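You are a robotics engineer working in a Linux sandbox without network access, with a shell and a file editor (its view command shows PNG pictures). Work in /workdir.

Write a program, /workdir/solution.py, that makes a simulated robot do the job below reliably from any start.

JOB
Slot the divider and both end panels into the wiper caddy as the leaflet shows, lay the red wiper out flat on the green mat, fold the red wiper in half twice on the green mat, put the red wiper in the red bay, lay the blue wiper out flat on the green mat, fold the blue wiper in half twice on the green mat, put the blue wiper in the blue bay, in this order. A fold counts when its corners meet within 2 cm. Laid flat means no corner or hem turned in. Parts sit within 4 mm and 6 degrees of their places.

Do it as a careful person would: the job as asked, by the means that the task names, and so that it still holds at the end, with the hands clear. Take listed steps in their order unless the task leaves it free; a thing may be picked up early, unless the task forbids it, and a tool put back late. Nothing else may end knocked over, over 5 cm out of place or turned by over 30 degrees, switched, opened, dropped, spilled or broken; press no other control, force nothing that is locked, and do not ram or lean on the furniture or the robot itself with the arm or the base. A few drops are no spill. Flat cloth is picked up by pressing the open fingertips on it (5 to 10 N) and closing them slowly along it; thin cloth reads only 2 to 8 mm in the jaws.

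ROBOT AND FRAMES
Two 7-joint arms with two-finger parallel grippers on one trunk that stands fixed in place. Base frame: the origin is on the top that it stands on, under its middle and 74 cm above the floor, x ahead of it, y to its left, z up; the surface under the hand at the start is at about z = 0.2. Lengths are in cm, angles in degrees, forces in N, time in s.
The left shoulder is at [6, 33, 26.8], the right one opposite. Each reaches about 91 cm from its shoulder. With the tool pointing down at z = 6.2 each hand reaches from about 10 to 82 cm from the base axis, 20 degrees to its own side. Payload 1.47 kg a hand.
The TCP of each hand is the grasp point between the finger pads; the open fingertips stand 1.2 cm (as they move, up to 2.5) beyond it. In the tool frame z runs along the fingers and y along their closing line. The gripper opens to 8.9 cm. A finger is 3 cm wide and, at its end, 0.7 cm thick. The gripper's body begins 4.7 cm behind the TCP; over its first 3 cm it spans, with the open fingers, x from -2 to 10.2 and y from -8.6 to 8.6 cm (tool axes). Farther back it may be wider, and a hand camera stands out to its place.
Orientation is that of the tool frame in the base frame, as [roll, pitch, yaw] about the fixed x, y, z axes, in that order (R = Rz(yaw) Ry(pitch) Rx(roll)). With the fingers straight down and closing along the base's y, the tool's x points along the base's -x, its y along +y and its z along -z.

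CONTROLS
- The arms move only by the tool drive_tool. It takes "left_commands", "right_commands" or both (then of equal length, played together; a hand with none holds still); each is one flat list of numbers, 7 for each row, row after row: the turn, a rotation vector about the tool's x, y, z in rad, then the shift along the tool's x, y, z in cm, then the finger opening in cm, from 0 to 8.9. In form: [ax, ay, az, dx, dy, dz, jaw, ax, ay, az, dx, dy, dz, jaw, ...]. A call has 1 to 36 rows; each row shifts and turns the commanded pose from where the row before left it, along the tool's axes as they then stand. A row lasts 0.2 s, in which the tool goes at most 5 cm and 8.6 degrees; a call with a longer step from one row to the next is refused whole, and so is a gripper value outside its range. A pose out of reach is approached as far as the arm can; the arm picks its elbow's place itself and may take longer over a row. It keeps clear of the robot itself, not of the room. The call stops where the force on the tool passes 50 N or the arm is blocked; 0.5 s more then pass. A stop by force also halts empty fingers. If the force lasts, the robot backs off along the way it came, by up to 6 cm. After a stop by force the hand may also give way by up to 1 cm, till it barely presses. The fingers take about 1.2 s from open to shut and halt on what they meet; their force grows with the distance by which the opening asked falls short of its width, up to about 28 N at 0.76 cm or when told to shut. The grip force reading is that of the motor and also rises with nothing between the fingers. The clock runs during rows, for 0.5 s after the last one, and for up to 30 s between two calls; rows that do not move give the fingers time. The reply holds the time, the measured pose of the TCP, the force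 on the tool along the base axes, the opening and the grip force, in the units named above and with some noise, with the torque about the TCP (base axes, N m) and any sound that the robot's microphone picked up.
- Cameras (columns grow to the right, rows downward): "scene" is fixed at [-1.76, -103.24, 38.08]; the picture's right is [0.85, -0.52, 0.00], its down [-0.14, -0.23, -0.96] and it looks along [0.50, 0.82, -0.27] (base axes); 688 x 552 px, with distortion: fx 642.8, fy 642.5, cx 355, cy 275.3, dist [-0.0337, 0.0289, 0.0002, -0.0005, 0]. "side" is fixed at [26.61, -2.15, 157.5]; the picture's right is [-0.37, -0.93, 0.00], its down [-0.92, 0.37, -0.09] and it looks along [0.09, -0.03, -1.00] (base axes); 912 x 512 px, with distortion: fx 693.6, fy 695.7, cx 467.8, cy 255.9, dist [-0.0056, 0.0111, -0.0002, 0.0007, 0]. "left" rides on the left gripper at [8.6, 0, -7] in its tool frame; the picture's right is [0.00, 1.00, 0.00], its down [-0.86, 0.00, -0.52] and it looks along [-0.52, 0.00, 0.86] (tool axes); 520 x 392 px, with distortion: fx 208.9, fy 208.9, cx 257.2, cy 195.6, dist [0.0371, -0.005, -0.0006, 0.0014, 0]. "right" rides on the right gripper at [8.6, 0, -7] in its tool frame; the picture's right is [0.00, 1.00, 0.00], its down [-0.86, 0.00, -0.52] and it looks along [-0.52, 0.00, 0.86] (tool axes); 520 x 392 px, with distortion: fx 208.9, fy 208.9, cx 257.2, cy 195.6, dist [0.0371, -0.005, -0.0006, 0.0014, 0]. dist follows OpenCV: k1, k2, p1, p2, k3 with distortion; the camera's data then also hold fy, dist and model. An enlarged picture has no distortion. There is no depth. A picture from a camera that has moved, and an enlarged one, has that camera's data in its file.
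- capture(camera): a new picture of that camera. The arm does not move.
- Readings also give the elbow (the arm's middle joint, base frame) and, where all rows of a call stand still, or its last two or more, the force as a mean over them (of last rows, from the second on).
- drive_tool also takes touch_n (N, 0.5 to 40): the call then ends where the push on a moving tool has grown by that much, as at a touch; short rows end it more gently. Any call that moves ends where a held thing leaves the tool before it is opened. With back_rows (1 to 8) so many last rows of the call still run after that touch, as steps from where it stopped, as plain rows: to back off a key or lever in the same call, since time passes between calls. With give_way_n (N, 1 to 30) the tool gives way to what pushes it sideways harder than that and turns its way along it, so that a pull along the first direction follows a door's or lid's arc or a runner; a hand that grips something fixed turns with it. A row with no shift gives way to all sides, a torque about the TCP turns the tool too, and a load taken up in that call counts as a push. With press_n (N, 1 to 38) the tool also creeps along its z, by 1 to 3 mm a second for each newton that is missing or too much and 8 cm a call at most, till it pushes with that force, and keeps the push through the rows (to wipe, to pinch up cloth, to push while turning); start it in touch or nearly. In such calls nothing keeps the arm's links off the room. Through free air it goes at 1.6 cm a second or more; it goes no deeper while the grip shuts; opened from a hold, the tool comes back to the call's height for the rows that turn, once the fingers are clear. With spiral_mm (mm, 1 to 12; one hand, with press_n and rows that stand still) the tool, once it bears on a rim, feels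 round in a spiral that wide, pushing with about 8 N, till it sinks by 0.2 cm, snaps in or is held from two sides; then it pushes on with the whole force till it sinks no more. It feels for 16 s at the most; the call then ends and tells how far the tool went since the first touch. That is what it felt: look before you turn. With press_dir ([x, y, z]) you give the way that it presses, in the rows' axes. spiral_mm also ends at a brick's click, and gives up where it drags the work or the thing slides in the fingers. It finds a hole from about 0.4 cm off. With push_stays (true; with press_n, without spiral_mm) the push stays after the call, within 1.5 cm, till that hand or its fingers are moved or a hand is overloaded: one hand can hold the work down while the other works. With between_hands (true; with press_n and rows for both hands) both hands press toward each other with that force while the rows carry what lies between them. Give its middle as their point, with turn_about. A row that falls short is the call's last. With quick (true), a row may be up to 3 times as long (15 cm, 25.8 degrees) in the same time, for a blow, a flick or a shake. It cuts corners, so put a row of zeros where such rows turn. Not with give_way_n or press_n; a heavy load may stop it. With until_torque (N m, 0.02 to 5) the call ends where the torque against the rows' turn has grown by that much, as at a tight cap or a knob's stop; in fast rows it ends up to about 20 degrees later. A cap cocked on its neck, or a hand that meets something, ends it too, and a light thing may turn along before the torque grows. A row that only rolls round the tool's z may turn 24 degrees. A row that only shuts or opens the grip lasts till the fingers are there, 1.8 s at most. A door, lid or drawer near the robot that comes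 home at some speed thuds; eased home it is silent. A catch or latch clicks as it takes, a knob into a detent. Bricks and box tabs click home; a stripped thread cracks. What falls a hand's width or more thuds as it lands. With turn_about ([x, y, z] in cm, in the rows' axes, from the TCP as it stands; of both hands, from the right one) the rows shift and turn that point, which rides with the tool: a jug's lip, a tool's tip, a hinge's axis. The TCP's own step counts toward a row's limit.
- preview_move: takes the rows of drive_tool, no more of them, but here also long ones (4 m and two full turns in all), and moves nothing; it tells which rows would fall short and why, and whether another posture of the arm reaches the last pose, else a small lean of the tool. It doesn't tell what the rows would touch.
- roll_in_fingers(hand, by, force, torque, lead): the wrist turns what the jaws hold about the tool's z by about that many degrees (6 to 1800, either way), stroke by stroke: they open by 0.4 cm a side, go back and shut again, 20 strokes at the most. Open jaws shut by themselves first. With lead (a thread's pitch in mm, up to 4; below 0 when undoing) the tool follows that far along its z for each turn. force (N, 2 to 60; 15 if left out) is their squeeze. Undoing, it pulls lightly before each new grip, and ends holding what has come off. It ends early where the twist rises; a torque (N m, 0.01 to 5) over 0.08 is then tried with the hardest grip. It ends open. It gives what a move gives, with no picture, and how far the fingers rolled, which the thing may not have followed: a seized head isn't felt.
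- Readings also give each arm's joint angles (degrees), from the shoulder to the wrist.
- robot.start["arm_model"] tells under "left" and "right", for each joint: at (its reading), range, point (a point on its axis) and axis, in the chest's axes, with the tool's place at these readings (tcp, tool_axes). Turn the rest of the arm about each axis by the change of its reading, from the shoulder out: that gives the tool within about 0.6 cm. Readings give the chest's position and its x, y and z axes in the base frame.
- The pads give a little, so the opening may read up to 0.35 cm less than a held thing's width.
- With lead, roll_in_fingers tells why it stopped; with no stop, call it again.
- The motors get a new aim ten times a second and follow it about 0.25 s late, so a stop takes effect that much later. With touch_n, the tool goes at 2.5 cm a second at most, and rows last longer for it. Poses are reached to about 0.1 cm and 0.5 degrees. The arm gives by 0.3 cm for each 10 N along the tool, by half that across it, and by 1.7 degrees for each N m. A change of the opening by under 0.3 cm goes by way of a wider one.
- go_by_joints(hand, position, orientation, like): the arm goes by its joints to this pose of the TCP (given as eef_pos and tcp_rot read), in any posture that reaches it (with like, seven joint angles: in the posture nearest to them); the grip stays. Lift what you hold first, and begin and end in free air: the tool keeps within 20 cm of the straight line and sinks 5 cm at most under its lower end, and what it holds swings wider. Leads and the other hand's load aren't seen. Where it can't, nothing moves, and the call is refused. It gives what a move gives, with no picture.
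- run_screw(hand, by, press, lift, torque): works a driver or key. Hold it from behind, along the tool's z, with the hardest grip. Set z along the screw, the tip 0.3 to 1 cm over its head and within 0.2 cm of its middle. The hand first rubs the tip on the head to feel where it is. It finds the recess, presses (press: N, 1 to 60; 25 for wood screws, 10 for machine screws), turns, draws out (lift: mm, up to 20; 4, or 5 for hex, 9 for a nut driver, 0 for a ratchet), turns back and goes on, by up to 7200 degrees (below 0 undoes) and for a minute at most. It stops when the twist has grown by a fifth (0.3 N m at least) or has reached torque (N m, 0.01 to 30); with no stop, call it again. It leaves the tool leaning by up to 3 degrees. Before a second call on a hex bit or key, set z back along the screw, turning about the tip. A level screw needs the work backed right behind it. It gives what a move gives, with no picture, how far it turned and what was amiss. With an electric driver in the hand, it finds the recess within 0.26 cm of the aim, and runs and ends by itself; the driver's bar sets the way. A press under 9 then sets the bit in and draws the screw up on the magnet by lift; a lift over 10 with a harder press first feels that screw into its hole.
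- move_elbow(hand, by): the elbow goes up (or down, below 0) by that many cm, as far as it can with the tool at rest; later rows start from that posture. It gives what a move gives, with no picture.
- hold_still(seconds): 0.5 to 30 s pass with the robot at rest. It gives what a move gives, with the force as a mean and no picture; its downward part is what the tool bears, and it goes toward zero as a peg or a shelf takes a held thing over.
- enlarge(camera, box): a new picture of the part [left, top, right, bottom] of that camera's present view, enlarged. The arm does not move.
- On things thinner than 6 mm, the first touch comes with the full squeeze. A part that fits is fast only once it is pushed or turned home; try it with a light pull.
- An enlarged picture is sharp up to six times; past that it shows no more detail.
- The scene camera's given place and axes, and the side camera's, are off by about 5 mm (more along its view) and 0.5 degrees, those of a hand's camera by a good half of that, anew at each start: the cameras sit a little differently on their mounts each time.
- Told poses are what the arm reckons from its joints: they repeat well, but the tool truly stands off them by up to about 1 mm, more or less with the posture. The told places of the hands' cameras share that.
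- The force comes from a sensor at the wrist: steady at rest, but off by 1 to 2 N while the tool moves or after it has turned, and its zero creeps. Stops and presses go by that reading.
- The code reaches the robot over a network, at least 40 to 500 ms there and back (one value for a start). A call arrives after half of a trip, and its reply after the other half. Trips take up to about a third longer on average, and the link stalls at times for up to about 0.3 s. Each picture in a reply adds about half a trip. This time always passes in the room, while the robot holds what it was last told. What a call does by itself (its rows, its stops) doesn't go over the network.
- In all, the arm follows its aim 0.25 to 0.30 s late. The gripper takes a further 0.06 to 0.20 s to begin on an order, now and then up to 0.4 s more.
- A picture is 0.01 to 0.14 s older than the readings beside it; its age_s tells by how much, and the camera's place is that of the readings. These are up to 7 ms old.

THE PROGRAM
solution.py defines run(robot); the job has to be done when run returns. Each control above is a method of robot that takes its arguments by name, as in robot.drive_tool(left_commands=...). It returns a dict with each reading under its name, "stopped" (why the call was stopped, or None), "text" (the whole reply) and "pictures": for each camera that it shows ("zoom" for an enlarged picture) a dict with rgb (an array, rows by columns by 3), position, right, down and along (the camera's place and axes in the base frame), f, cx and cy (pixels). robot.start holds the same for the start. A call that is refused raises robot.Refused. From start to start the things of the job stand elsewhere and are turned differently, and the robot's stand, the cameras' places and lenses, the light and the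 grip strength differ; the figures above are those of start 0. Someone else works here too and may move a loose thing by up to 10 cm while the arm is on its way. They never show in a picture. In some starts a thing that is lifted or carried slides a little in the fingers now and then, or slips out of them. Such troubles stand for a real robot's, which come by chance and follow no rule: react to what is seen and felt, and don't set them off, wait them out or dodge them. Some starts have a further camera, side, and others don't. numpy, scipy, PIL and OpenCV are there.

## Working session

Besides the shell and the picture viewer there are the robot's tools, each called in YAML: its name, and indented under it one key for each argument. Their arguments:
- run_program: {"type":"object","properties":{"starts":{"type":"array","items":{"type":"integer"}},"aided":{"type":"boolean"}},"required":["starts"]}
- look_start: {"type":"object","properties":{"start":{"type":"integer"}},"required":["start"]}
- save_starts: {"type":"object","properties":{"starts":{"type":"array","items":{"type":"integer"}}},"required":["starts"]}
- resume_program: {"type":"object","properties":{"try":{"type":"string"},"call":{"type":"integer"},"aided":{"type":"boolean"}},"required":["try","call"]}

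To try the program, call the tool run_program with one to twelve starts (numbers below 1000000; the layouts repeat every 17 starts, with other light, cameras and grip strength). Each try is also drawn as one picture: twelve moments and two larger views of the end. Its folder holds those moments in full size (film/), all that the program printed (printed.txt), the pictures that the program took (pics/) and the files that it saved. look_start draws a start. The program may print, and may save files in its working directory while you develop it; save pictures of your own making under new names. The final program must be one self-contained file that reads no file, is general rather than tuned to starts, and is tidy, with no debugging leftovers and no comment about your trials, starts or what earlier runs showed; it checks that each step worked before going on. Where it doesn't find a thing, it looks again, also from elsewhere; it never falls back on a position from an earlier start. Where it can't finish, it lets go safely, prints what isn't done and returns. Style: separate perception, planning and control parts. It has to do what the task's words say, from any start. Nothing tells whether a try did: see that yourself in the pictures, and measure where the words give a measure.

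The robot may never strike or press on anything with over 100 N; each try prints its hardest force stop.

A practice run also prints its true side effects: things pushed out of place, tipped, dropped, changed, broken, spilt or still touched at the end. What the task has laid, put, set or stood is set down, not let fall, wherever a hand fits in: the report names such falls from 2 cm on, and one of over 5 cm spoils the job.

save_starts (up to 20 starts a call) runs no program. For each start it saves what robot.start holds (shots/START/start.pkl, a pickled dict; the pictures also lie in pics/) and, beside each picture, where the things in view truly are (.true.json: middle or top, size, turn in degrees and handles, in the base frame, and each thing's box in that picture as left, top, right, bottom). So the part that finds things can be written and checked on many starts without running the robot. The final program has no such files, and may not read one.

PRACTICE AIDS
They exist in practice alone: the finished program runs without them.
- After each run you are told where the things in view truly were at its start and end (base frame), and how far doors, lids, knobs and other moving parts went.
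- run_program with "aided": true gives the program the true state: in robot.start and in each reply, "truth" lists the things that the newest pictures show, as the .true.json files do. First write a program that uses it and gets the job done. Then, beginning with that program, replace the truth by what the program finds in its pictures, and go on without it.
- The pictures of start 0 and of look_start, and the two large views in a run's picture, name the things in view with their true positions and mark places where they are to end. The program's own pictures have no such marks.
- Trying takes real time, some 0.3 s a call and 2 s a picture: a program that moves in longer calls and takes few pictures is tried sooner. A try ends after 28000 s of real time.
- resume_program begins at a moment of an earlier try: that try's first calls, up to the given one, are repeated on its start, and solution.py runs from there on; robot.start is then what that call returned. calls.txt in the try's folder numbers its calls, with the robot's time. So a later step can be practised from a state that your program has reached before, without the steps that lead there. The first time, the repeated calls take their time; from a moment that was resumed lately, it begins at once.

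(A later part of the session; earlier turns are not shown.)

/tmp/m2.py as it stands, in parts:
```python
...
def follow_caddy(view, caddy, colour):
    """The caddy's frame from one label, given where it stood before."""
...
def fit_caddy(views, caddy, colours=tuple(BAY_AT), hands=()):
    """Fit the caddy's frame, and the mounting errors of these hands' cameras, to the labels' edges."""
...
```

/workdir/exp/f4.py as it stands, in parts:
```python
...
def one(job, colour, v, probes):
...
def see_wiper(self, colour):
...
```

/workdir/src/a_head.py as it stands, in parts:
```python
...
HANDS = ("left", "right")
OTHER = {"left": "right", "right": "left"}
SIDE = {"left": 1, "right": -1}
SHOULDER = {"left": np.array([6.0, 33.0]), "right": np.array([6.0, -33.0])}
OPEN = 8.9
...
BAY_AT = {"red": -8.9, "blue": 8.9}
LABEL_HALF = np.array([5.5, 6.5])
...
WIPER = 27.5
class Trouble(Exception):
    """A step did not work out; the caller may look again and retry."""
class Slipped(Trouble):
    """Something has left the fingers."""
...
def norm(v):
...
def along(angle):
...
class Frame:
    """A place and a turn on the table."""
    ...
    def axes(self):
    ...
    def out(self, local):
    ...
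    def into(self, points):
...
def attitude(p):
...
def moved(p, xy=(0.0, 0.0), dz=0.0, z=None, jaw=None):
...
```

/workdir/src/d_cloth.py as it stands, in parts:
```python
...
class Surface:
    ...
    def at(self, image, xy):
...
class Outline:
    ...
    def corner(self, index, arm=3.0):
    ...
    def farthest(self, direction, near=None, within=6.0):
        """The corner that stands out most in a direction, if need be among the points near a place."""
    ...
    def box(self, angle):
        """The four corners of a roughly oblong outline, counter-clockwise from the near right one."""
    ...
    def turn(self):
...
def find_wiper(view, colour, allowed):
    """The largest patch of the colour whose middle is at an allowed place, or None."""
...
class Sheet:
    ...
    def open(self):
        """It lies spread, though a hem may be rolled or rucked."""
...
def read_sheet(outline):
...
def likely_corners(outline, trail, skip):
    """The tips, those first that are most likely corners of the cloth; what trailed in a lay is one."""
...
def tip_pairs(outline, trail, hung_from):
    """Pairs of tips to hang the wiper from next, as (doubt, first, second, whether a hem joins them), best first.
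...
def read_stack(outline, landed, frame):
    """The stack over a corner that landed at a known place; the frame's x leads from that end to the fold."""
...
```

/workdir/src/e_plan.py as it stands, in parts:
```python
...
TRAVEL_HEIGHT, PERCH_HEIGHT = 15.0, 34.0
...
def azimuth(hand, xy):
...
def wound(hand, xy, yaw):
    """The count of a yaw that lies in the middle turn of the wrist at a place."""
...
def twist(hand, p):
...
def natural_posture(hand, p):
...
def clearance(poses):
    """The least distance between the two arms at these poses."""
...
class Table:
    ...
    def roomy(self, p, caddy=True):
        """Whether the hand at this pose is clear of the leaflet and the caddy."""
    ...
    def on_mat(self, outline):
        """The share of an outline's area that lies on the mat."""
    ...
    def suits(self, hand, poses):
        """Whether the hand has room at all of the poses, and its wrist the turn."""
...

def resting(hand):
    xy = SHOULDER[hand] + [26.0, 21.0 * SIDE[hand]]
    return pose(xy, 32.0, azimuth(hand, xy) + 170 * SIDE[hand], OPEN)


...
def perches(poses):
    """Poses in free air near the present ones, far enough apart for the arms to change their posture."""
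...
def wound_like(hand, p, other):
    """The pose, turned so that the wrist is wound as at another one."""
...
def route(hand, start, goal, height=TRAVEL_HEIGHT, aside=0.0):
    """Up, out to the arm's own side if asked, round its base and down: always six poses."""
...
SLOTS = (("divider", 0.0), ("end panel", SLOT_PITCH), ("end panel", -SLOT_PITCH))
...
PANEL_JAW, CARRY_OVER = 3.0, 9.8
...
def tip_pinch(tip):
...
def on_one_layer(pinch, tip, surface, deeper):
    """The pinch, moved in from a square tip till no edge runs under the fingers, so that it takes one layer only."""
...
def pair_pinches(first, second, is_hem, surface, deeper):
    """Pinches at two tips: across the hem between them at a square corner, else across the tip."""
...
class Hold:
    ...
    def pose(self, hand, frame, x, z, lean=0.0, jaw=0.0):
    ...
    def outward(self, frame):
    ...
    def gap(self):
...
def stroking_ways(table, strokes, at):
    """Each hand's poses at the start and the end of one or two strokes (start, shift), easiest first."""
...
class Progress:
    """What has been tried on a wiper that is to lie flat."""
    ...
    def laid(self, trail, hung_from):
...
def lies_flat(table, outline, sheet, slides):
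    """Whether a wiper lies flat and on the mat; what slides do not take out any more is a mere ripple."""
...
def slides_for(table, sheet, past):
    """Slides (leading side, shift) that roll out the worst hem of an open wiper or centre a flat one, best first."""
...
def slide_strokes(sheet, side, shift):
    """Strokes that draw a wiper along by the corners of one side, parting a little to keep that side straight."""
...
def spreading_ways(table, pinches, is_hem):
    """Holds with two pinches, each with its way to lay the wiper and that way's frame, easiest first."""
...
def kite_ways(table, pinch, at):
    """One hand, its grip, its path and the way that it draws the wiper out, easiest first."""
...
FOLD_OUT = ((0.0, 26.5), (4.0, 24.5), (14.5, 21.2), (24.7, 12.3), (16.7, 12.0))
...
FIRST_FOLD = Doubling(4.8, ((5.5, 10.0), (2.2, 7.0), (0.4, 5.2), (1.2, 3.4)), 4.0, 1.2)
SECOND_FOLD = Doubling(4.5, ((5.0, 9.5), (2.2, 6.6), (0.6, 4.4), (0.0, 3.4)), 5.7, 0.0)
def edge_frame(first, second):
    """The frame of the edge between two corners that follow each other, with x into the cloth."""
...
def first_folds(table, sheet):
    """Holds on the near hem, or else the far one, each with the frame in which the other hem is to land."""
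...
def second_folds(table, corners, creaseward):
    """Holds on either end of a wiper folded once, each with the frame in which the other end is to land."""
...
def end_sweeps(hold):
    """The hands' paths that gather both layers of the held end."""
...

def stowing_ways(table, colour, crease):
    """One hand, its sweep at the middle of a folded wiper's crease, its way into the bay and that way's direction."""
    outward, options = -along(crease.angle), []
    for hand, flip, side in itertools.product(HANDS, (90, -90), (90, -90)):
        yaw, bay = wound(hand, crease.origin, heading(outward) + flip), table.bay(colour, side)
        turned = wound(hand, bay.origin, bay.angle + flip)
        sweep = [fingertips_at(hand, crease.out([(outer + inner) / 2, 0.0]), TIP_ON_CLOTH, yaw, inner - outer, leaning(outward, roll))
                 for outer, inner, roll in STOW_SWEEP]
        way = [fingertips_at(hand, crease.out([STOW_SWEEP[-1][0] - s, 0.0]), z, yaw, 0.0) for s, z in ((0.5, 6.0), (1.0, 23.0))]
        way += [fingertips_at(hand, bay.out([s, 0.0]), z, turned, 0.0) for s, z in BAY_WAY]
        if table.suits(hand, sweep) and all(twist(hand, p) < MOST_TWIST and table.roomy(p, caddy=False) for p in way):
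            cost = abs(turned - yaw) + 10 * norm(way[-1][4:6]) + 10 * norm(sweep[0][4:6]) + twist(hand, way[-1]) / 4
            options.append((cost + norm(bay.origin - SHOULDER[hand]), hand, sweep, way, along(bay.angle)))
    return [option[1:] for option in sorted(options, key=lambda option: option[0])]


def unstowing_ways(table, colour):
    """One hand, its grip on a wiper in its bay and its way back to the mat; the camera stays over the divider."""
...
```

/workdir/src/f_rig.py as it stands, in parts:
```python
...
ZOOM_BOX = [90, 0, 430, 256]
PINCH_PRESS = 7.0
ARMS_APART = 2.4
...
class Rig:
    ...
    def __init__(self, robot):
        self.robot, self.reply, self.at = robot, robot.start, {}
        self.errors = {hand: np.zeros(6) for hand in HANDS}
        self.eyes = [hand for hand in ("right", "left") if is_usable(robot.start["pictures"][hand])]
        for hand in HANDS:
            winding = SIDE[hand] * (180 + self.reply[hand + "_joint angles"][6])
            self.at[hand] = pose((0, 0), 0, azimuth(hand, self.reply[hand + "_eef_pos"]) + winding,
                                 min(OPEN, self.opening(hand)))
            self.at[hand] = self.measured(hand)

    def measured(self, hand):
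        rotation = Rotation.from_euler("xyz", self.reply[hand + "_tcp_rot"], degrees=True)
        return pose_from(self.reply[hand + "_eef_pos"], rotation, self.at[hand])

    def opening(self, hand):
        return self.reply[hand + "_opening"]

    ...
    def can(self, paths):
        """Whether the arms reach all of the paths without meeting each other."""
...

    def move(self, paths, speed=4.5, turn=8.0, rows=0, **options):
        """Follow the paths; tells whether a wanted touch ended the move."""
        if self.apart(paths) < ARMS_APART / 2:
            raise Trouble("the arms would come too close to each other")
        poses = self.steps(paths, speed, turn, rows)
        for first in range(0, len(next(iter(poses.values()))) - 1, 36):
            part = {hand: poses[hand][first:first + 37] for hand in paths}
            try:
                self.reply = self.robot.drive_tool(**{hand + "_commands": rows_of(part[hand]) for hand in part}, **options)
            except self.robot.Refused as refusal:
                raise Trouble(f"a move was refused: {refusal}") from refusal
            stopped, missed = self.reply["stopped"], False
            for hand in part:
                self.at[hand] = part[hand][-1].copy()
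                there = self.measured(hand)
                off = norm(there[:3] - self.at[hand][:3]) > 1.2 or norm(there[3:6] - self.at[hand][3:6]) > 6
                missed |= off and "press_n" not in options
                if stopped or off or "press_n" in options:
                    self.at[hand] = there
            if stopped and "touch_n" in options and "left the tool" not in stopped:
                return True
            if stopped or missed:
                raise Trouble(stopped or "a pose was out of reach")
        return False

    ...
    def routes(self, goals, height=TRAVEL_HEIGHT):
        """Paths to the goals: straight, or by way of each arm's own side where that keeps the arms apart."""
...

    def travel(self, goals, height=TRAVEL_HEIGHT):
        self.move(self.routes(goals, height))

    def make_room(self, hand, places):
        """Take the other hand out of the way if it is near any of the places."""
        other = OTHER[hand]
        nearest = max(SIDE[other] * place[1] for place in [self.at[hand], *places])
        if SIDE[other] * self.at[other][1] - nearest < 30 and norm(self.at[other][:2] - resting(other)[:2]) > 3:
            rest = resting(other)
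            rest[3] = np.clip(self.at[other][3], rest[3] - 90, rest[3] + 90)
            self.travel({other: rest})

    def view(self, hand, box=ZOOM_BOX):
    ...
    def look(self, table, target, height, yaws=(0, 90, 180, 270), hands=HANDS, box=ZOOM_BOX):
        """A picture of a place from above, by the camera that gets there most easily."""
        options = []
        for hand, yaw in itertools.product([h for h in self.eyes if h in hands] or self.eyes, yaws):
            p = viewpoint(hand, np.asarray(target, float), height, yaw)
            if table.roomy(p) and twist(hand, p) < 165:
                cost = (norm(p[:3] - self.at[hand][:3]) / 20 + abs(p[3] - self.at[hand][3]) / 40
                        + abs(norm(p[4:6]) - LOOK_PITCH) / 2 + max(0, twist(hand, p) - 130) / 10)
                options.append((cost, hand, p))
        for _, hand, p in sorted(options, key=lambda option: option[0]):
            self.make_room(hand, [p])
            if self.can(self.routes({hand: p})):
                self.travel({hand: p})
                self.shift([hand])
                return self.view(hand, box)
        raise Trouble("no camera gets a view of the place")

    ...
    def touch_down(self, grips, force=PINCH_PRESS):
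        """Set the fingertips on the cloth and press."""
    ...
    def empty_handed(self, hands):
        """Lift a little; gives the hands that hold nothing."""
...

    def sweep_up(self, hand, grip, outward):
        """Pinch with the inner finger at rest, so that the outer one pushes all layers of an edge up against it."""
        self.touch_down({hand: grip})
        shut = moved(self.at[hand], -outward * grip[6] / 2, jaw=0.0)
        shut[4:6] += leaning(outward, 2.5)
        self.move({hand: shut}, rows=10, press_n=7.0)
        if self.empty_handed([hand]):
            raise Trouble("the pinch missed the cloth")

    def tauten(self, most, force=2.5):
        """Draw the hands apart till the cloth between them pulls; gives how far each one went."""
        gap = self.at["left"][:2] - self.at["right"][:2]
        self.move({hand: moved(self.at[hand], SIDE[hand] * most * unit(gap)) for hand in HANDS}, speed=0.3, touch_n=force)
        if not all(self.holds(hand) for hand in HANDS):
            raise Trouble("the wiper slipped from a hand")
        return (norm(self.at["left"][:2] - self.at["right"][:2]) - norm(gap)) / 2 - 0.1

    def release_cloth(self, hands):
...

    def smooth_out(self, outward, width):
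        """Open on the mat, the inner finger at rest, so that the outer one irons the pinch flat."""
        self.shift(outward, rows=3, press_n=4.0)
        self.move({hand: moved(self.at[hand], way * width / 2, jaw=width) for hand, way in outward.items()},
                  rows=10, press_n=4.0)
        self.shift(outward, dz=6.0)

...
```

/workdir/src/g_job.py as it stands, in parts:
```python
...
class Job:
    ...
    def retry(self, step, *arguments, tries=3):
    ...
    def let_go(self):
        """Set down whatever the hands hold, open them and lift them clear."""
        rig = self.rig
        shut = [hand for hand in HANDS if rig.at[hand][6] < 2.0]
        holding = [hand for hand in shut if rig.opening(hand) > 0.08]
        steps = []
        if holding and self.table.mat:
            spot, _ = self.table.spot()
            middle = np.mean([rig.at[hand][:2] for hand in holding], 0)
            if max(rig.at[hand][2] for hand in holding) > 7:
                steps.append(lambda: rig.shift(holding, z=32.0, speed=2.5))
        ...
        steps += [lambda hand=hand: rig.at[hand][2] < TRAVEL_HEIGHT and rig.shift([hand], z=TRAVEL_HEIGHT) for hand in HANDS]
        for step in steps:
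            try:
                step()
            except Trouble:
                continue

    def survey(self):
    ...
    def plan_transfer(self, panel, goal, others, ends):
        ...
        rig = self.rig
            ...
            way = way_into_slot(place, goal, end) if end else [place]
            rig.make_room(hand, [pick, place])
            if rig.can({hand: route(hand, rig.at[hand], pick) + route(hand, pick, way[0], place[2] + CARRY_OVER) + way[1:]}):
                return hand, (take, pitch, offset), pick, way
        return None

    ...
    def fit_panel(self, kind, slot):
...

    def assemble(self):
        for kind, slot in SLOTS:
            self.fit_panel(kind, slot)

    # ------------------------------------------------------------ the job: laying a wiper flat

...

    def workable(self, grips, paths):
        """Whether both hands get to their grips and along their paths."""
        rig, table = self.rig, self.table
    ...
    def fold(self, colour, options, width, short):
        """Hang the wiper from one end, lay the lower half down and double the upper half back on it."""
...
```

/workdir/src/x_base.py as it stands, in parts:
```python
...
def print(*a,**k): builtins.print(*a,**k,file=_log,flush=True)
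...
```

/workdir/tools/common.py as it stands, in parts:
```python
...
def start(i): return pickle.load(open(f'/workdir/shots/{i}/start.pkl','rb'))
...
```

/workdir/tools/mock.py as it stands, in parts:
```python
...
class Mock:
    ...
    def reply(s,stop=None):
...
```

```bash
cd /workdir && python - <<'E'
p='src/f_rig.py'; s=open(p).read()
def rep(a,b):
    global s
    assert s.count(a)==1,(s.count(a),a); s=s.replace(a,b)
rep('''        for hand in HANDS:
            winding = SIDE[hand] * (180 + self.reply[hand + "_joint angles"][6])
            self.at[hand] = pose((0, 0), 0, azimuth(hand, self.reply[hand + "_eef_pos"]) + winding,
                                 min(OPEN, self.opening(hand)))
            self.at[hand] = self.measured(hand)
''','''        for hand in HANDS:
            self.locate(hand, min(OPEN, self.opening(hand)))

    def joints(self, hand):
        return self.reply[hand + "_joint angles"]

    def locate(self, hand, jaw):
        """Take up where a hand is; the last joint tells how its wrist is wound."""
        yaw = azimuth(hand, self.reply[hand + "_eef_pos"]) + SIDE[hand] * (180 + self.joints(hand)[6])
        self.at[hand] = pose((0, 0), 0, yaw, jaw)
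        self.at[hand] = self.measured(hand)
''')
rep('''    def move(self, paths, speed=4.5, turn=8.0, rows=0, **options):
        """Follow the paths; tells whether a wanted touch ended the move."""
        if self.apart''','''    def move(self, paths, **options):
        """Follow the paths; tells whether a wanted touch ended the move. Only what is being carried must stay in the fingers."""
        goals = {hand: np.atleast_2d(path)[-1] for hand, path in paths.items()}
        try:
            return self.follow(paths, **options)
        except Slipped:
            if "press_n" not in options and any(goal[6] == 0 for goal in goals.values()):
                raise
            return self.follow(goals, **options)

    def follow(self, paths, speed=4.5, turn=8.0, rows=0, **options):
        if self.apart''')
rep('''            if stopped and "touch_n" in options and "left the tool" not in stopped:
                return True
''','''            if stopped and "left the tool" in stopped:
                raise Slipped(stopped)
            if stopped and "touch_n" in options:
                return True
''')
rep('''    def travel(self, goals, height=TRAVEL_HEIGHT):
        self.move''','''    def straighten(self, goals):
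        """Bring empty arms that have drifted, or have far to turn, into their natural posture, wound for their goals."""
        hands = [hand for hand, goal in goals.items()
                 if abs(self.joints(hand)[2]) > 30 or abs(winding(hand, goal) - winding(hand, self.at[hand])) > 70]
        if not hands or any(self.at[hand][6] == 0 for hand in HANDS):
            return
        high = perches(self.at)
        self.move({hand: [moved(self.at[hand], z=max(self.at[hand][2], TRAVEL_HEIGHT)), high[hand]]
                   for hand in (HANDS if self.at["left"][1] - self.at["right"][1] < 36 else hands)})
        for hand in hands:
            p = wound_like(hand, high[hand], goals[hand])
            with contextlib.suppress(self.robot.Refused):
                self.reply = self.robot.go_by_joints(hand=hand, position=p[:3].tolist(), like=list(map(float, natural_posture(hand, p))),
                                                     orientation=attitude(p).as_euler("xyz", degrees=True).tolist())
                self.locate(hand, p[6])
                if not self.reply["stopped"] and norm(self.at[hand] - p) < 2.0:
                    self.at[hand] = p

    def travel(self, goals, height=TRAVEL_HEIGHT):
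        self.straighten(goals)
        self.move''')
rep('''            rest = resting(other)
            rest[3] = np.clip(self.at[other][3], rest[3] - 90, rest[3] + 90)
            self.travel({other: rest})
''','''            self.move(self.routes({other: resting(other, np.clip(winding(other, self.at[other]), -110, 110))}))

    def prepare(self, paths):
        """Get ready to go down to where the paths begin; tells whether the hands get there and along them."""
        if len(paths) == 1:
            self.make_room(*next(iter(paths.items())))
        elif min(clearance(dict(zip(paths, step))) for step in zip(*paths.values())) < ARMS_APART:
            return False
        above = {hand: moved(path[0], dz=6.0) for hand, path in paths.items()}
        self.straighten(above)
        return self.can({hand: way + paths[hand] for hand, way in self.routes(above).items()})
''')
rep('''            if table.roomy(p) and twist(hand, p) < 165:''','''            if table.suits(hand, [p]):''')
rep('''            self.make_room(hand, [p])
            if self.can(self.routes({hand: p})):
                self.travel({hand: p})
''','''            self.make_room(hand, [p])
            self.straighten({hand: p})
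            if self.can(self.routes({hand: p})):
                self.move(self.routes({hand: p}))
''')
a=s.index('    def sweep_up'); b=s.index('    def tauten')
s=s[:a]+'''    def sweep_up(self, paths):
        """Pinch with the inner fingers at rest, so that the outer ones push all layers of an edge up against them."""
        self.touch_down({hand: path[0] for hand, path in paths.items()})
        for stage in zip(*(path[1:] for path in paths.values())):
            self.move({hand: moved(p, z=self.at[hand][2]) for hand, p in zip(paths, stage)}, rows=11, press_n=PINCH_PRESS)
        if self.empty_handed(paths):
            raise Trouble("the pinch missed the cloth")

'''+s[b:]
a=s.index('    def smooth_out')
s=s[:a]+'''    def smooth_out(self, outward, width, pull):
        """Open on the mat, the inner finger at rest, so that the outer one irons the pinch flat; then draw the layer out."""
        self.shift(outward, rows=3, press_n=STROKE_PRESS)
        self.move({hand: moved(self.at[hand], way * width / 2, jaw=width) for hand, way in outward.items()},
                  rows=10, press_n=STROKE_PRESS)
        if pull:
            self.move({hand: moved(self.at[hand], way * pull) for hand, way in outward.items()}, rows=4, press_n=STROKE_PRESS)
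        self.shift(outward, dz=6.0)

    def stroke(self, paths):
        """Slide the uppermost layer of cloth with the fingertips."""
        self.touch_down({hand: start for hand, (start, _) in paths.items()}, force=STROKE_PRESS)
        self.move({hand: self.at[hand] + end - start for hand, (start, end) in paths.items()}, speed=0.5, rows=3, press_n=STROKE_PRESS)
        self.shift(paths, dz=6.0)
'''
rep('PINCH_PRESS = 7.0','PINCH_PRESS, STROKE_PRESS = 7.0, 4.0')
open(p,'w').write(s)

p='src/e_plan.py'; s=open(p).read()
rep('''def resting(hand):
    xy = SHOULDER[hand] + [26.0, 21.0 * SIDE[hand]]
    return pose(xy, 32.0, azimuth(hand, xy) + 170 * SIDE[hand], OPEN)''','''def resting(hand, turn=0.0):
    xy = SHOULDER[hand] + [26.0, 21.0 * SIDE[hand]]
    return pose(xy, 32.0, azimuth(hand, xy) + (180 + turn) * SIDE[hand], OPEN)''')
rep('''def stowing_ways(''','''def truing_strokes(outline, stacks, end, aim):
    """Strokes that bring the upper layer's corners over the lowest ones: a pull at the end, or else toward the crease."""
    strokes = []
    for stack in stacks:
        side = np.sign(end.into(stack.lowest)[1])
        error = (stack.lowest - stack.upper) @ end.axes.T + [aim, 0.0]
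        crease = end.into(outline.farthest(along(end.angle + 45 * side)).point)
        slack = 2 * max(0.0, WIPER / 2 - 0.6 - crease[0])
        if error[0] + slack > max(0.6, norm(error) - 0.3):
            amount = min(error[0] + slack, 3.0)
            strokes.append((end.out(crease - [2.4 + amount / 2, 2.4 * side]), amount * end.axes[0]))
        else:
            strokes.append((stack.upper + np.array([2.3, -2.3 * side]) @ end.axes, error @ end.axes))
    return strokes


def stowing_ways(''')
open(p,'w').write(s)

p='src/g_job.py'; s=open(p).read()
rep('''        shut = [hand for hand in HANDS if rig.at[hand][6] < 2.0]
        holding = [hand for hand in shut if rig.opening(hand) > 0.08]
''','''        shut, holding = [hand for hand in HANDS if rig.at[hand][6] == 0], list(filter(rig.holds, HANDS))
''')
rep('''        for step in steps:
            try:
                step()
            except Trouble:
                continue
''','''        for step in steps:
            with contextlib.suppress(Trouble):
                step()
''')
rep('''            rig.make_room(hand, [pick, place])
            if rig.can({hand: route(hand, rig.at[hand], pick) + route(hand, pick, way[0], place[2] + CARRY_OVER) + way[1:]}):
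''','''            if rig.prepare({hand: [pick, *route(hand, pick, way[0], place[2] + CARRY_OVER), *way[1:]]}):
''')
s=s[:s.index('    def workable')]
s+='''    def workable(self, paths):
        """Whether the hands have room and reach for their paths; if so, they are ready for them."""
        return all(self.table.suits(hand, path) for hand, path in paths.items()) and self.rig.prepare(paths)

    def stroke(self, strokes):
        """Make the strokes together; tells whether the hands reach them."""
        for paths in stroking_ways(self.table, strokes, self.rig.at):
            if self.workable(paths):
                self.rig.stroke(paths)
                return True
        return False

    def hang(self, hold, frame, most, x=0.0, lean=0.0):
        """Let the pinched wiper hang free, and draw it taut between the hands."""
        paths = hold.lifting(frame, x, lean)
        self.rig.move({hand: path[:1] for hand, path in paths.items()}, speed=2.0)
        self.rig.move({hand: path[1:] for hand, path in paths.items()}, speed=2.5, turn=5.0)
        hold.spread = self.rig.tauten(most)

    def lay_from_tip(self, colour, outline, past):
        """Hang the wiper from one tip and lay it out along the mat."""
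        rig, table = self.rig, self.table
        for tip in likely_corners(outline, past.trail, past.setbacks):
            pinch = on_one_layer(tip_pinch(tip), tip, outline.surface, 0.0)
            for hand, grip, way, ahead in kite_ways(table, pinch, rig.at)[:3]:
                if rig.prepare({hand: [grip, *way]}):
                    rig.pinch({hand: grip}, {hand: pinch.outward})
                    table.sighted[colour], past.trail = (way[4][:2] + way[-1][:2]) / 2, None
                    rig.move({hand: way[:4]}, speed=3.5)
                    rig.move({hand: way[4:]}, speed=2.2)
                    rig.release_cloth([hand])
                    past.laid(-ahead, "tip")
                    return
        raise Trouble("no tip of the wiper is in reach")

    def lay_from_pair(self, colour, pinches, is_hem, past):
        """Hang the wiper from two tips and lay it out across the mat; tells whether the hands reach these."""
        rig = self.rig
        for hold, way, spot in spreading_ways(self.table, pinches, is_hem):
            (x, _, lean), spread = way[0], max(0.0, (24.0 if is_hem else 32.0) - hold.gap()) / 2
            grips, lifting, laying = hold.grips(), hold.lifting(spot, x, lean), replace(hold, spread=spread).paths(spot, way)
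            if self.workable({hand: [grips[hand], *lifting[hand], *laying[hand]] for hand in HANDS}):
                rig.pinch(grips, hold.outward(hold.frame))
                self.table.sighted[colour], past.trail = spot.origin, None
                self.hang(hold, spot, spread + 2.0, x, lean)
                rig.move(hold.paths(spot, way[1:]), speed=1.8)
                rig.release_cloth(HANDS)
                past.laid(np.sign(x) * along(spot.angle), "hem" if is_hem else "ends")
                return True
        return False

    def lay_anew(self, colour, outline, past):
        """Lay the wiper from two tips, or else from one. Where that does not open it, take it otherwise than before."""
        if past.hem_lays < (3 if outline.cover < 0.6 else 6):
            deeper = 4.5 * (past.hem_lays in (3, 5))
            for _, first, second, is_hem in tip_pairs(outline, past.trail, past.hung_from)[past.setbacks:past.setbacks + 4]:
                if self.lay_from_pair(colour, pair_pinches(first, second, is_hem, outline.surface, deeper), is_hem, past):
                    return
        self.lay_from_tip(colour, outline, past)

    def slide(self, colour, sheet, past):
        """Draw an open wiper along the mat; tells whether there was a slide to make."""
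        for side, shift in slides_for(self.table, sheet, past) if past.slides < 4 + (sheet.fault < 1.35) else ():
            past.slides += 1
            if self.stroke(slide_strokes(sheet, side, shift)):
                self.table.sighted[colour] = sheet.frame.origin + shift
                return True
            past.slides -= 1
        return False

    def flatten(self, colour):
        """Work on the wiper till it lies flat on the mat; gives it as it lies."""
        past = Progress()
        for _ in range(36):
            try:
                outline = self.see_wiper(colour)
                sheet = read_sheet(outline)
                if lies_flat(self.table, outline, sheet, past.slides):
                    return sheet
                if not self.slide(colour, sheet, past):
                    self.lay_anew(colour, outline, past)
            except Trouble:
                self.let_go()
                past.setbacks += 1
        raise Trouble(f"the {colour} wiper does not come to lie flat")

    # ------------------------------------------------------------ the job: folding and stowing

    def choose_fold(self, options):
        """The first hold and frame with which the hands get through a fold."""
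        for hold, frame in options:
            grips, lifting, laying = hold.grips(), hold.lifting(frame, 0.0), hold.paths(frame, FOLD_OUT + ((9.0, 3.4),))
            if self.workable({hand: [grips[hand], *lifting[hand], *laying[hand]] for hand in HANDS}):
                return hold, frame
        raise Trouble("the hands do not reach the end of the wiper")

    def landed_corners(self, colour, hold, frame, width):
        """The two corners of the hanging wiper's lower end, which lies on the mat near the given frame."""
        rig, corners = self.rig, []
        rig.shift(HANDS)
        for side, hand in zip((1, -1), sorted(HANDS, key=hold.offset, reverse=True)):
            view = rig.view(hand if hand in rig.eyes else OTHER[hand], None)
            outline = find_wiper(view, colour, lambda xy: norm(xy - frame.out([8.0, 0.0])) < 30)
            if outline is None:
                raise Trouble("the wiper is not in sight")
            corners.append(outline.farthest(along(frame.angle + 180 - 45 * side), frame.out([0, side * width / 2]), 8.0))
        if abs(norm(corners[0].point - corners[1].point) - width) > 2.5:
            raise Trouble("the lower end of the wiper did not land straight")
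        return corners

    def double_over(self, colour, hold, frame, width, doubling):
        """Hang the wiper from the pinched end, lay the lower half down and bring the upper half back over it.
        Gives the frame of the ends, with x toward the crease, and where the lower corners lie."""
        rig = self.rig
        self.table.sighted[colour] = frame.out([12.0, 0.0])
        self.hang(hold, frame, 2.0)
        rig.move(hold.paths(frame, FOLD_OUT), speed=1.5)
        corners = self.landed_corners(colour, hold, Frame(frame.out([6.0, 0.0]), frame.angle), width)
        end = edge_frame(*corners)
        rig.move(hold.paths(end, [(doubling.held + x, z) for x, z in doubling.way]), speed=1.5)
        rig.smooth_out(hold.outward(end), doubling.opening, doubling.pull)
        self.table.sighted[colour] = end.out([WIPER / 4, 0.0])
        return end, [corner.point for corner in corners]

    def true_up(self, colour, end, landed, size, good, enough):
        """Check a fold, and stroke its upper layer into place where that is off; gives the outline."""
        for strokes_left in (2, 1, 0):
            outline = self.see_wiper(colour)
            stacks = [read_stack(outline, corner, end) for corner in landed]
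            spread, misfit = max(stack.spread for stack in stacks), np.abs(np.ptp(end.into(outline.points), axis=0) - size).max()
            if spread < good and misfit < 1.2 or spread > 3.2 or misfit > 3.5 or not strokes_left:
                break
            strokes = truing_strokes(outline, stacks, end, -0.2)
            if not self.stroke(strokes) and not any([self.stroke([stroke]) for stroke in strokes if norm(stroke[1]) > 0.4]):
                break
        if spread > enough or misfit > enough + 0.5 or self.table.on_mat(outline) < 0.85:
            raise Trouble("the corners of the fold do not meet")
        return outline

    def fold_once(self, colour, sheet, enough):
        """Gives the outline of the wiper folded once, and the way to its crease."""
        hold, frame = self.choose_fold(first_folds(self.table, sheet))
        self.rig.pinch(hold.grips(), hold.outward(hold.frame))
        end, landed = self.double_over(colour, hold, frame, WIPER, FIRST_FOLD)
        return self.true_up(colour, end, landed, (WIPER / 2, WIPER), 0.7, enough), along(end.angle)

    def fold_again(self, colour, outline, creaseward, enough):
        """Gives the way to the second crease."""
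        corners = outline.box(outline.turn())
        hold, frame = self.choose_fold(second_folds(self.table, corners, creaseward))
        self.rig.sweep_up(end_sweeps(hold))
        end, landed = self.double_over(colour, hold, frame, WIPER / 2, SECOND_FOLD)
        self.true_up(colour, end, landed, (WIPER / 2, WIPER / 2), 1.1, enough)
        return along(end.angle)

    def look_into_bay(self, colour):
        bay = self.table.bay(colour)
        return self.rig.look(self.table, bay.origin, 33.0, [bay.angle + 90, bay.angle + 270])

    def stow(self, colour, creaseward):
        """Take the folded wiper by its crease and lay it into its bay."""
        rig, table = self.rig, self.table
        self.retry(self.find_caddy_again, colour)
        outline = self.see_wiper(colour)
        corners = outline.box(outline.turn())
        crease = max(map(edge_frame, corners, corners[1:] + corners[:1]), key=lambda edge: edge.origin @ creaseward)
        for hand, sweep, way, ahead in stowing_ways(table, colour, crease):
            if rig.prepare({hand: sweep[:1] + way}):
                rig.sweep_up({hand: sweep})
                rig.move({hand: way[:2]}, speed=2.0)
                rig.move({hand: way[2:3]}, speed=2.0, turn=5.0)
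                rig.move({hand: way[3:]}, speed=1.2)
                rig.shift([hand], 1.2 * ahead, jaw=3.0, rows=5)
                rig.shift([hand], z=TRAVEL_HEIGHT + 3)
                return
        raise Trouble(f"the {colour} bay is out of reach")

    def find_caddy_again(self, colour):
        view = self.look_into_bay(colour)
        self.table.caddy, _ = fit_caddy([view], follow_caddy(view, self.table.caddy, colour), [colour])

    def bay_content(self, colour):
        """The outline of the wiper in its bay, or None if the bay shows no more than its label."""
        bay = self.table.bay(colour)
        outline = find_wiper(self.look_into_bay(colour), colour, lambda xy: norm(xy - bay.origin) < 12)
        return outline if outline and not is_label(outline, bay) else None

    def unstow(self, colour):
        """Take the wiper out of its bay and back to the mat."""
        rig = self.rig
        for hand, grip, way in unstowing_ways(self.table, colour):
            if rig.prepare({hand: [grip, *way]}):
                rig.pinch({hand: grip}, {hand: along(grip[3] + 90)})
                rig.move({hand: way}, speed=2.0)
                rig.release_cloth([hand])
                self.table.sighted[colour] = way[-1][:2]
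                return
        raise Trouble(f"the {colour} bay is out of reach")

    def put_away(self, colour):
        """Flatten, fold and stow a wiper; what goes wrong on the way is done over from the start."""
        for enough in (1.3, 1.4, 1.5, 1.6, 1.7, 1.9):
            sheet = self.flatten(colour)
            try:
                creaseward = self.fold_again(colour, *self.fold_once(colour, sheet, enough), enough)
            except Trouble:
                self.let_go()
                continue
            try:
                self.stow(colour, creaseward)
            except Trouble:
                self.let_go()
            outline = self.retry(self.bay_content, colour)
            if outline and lies_folded(outline, self.table.bay(colour), enough):
                return
            if outline:
                self.retry(self.unstow, colour)
        raise Trouble(f"the {colour} wiper does not come to lie folded in its bay")

    def park(self):
        self.let_go()
        with contextlib.suppress(Trouble):
            self.rig.move(self.rig.routes({hand: wound_like(hand, resting(hand), self.rig.at[hand]) for hand in HANDS}))

    def steps(self):
        yield "find the caddy", lambda: self.retry(self.survey)
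        for kind, slot in SLOTS:
            yield f"slot in the {kind} at {slot:+.0f} cm", lambda kind=kind, slot=slot: self.fit_panel(kind, slot)
        for colour in BAY_AT:
            yield f"flatten, fold and stow the {colour} wiper", lambda colour=colour: self.put_away(colour)


def run(robot):
    job = Job(robot)
    to_do = list(job.steps())
    try:
        while to_do:
            to_do[0][1]()
            del to_do[0]
    except Trouble as trouble:
        print(f"Stopped: {trouble}. Not done: {'; '.join(name for name, _ in to_do)}.")
    finally:
        job.park()
'''
rep('''    def assemble(self):
        for kind, slot in SLOTS:
            self.fit_panel(kind, slot)

''','')
open(p,'w').write(s)

p='src/d_cloth.py'; s=open(p).read()
s+='''

def is_label(outline, bay):
    """Whether an outline in a bay is that of the bay's own label."""
    return bool((np.abs(np.abs(bay.into(outline.points)).max(0) - LABEL_HALF) < 0.6).all())


def lies_folded(outline, bay, enough):
    """Whether an outline lies within a bay and is a square of half a wiper's side."""
    sides = np.array(cv2.minAreaRect(np.float32(outline.points))[1])
    return bool(np.abs(bay.into(outline.points)).max() < 10.0 and (np.abs(sides - WIPER / 2 - 0.5) < enough + 1.0).all())
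'''
open(p,'w').write(s)
E
grep -n "look_over_mat" src/*.py exp/f4.py
```

```text
src/g_job.py:60:    def look_over_mat(self, shift=0.0):
src/g_job.py:78:                    self.look_over_mat(shift)
src/z_dev.py:60:traced(Job, 'look_over_mat', lambda s, a, r: f"{r1(s.table.mat.frame.origin)} {s.table.mat.frame.angle:.1f} room {s.table.spot()[1]:.1f} spot {r1(s.table.spot()[0].origin)} {[(p.kind, r2(p.score), r1(p.frame.origin)) for p in s.loose]}")
exp/f4.py:77:    job.retry(job.survey); job.assemble(); job.look_over_mat()
```

```bash
cd /workdir && for d in runs/029_start*; do grep -h "look_over_mat \[" $d/log.txt | sed -E 's/.*look_over_mat //; s/ spot.*//' | tr '\n' '|'; echo; done; grep -h "preview:" runs/029_*/log.txt | wc -l
```

```text
[21.3, 13.8] 0.1 room 14.9|[21.3, 13.8] -0.3 room 15.1|
[21.3, 48.6] 0.0 room 14.6|[21.3, 48.5] 0.1 room 14.6|[21.2, 48.9] 0.2 room 14.6|[21.3, 48.7] 0.0 room 14.6|[21.2, 48.9] 0.0 room 14.6|
[21.3, 28.5] -0.1 room 15.5|[21.3, 28.8] -0.0 room 15.6|
[21.7, 8.7] -0.4 room 16.2|[21.4, 9.2] -0.3 room 16.2|[21.5, 9.1] -0.3 room 16.1|
[21.1, 18.6] 0.2 room 16.1|[21.2, 18.7] 0.0 room 16.2|
[21.3, 38.9] -0.0 room 15.1|[21.5, 38.7] -0.5 room 15.0|
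[21.0, 18.6] 0.3 room 15.9|[21.2, 18.7] 0.3 room 15.9|[21.0, 18.8] 0.3 room 15.9|
[16.4, 23.5] -0.5 room 14.9|[16.2, 23.5] 0.0 room 15.8|
[21.4, 23.5] 0.1 room 15.5|[21.4, 23.6] 0.2 room 15.5|
[16.3, 43.8] -0.1 room 15.1|[16.3, 43.8] -0.1 room 15.1|[16.3, 43.7] 0.0 room 15.1|
[16.4, 3.4] -0.2 room 16.0|[16.5, 3.3] -0.2 room 16.0|[16.4, 3.4] -0.1 room 16.0|[16.4, 3.3] -0.2 room 16.0|[16.4, 3.5] -0.1 room 16.0|[16.4, 3.7] -0.2 room 16.0|[16.4, 3.5] -0.4 room 15.8|[16.4, 3.7] -0.2 room 16.0|[16.3, 3.5] -0.1 room 16.1|[16.4, 3.7] -0.2 room 16.0|[16.4, 3.5] -0.2 room 15.8|[16.3, 3.7] -0.1 room 16.0|[16.3, 3.5] -0.1 room 16.0|[16.4, 3.7] -0.2 room 16.0|[16.3, 3.5] -0.1 room 15.8|[16.4, 3.7] -0.1 room 16.0|[16.2, 3.5] -0.1 room 16.1|[16.5, 3.7] -0.6 room 16.0|[16.1, 3.5] 0.2 room 15.9|[16.3, 3.7] -0.1 room 16.0|[16.3, 3.5] -0.1 room 16.1|[16.3, 3.7] -0.1 room 16.0|[16.3, 3.5] -0.1 room 15.8|
[16.2, 3.6] 0.1 room 16.2|[16.2, 3.7] 0.0 room 16.2|
72
```

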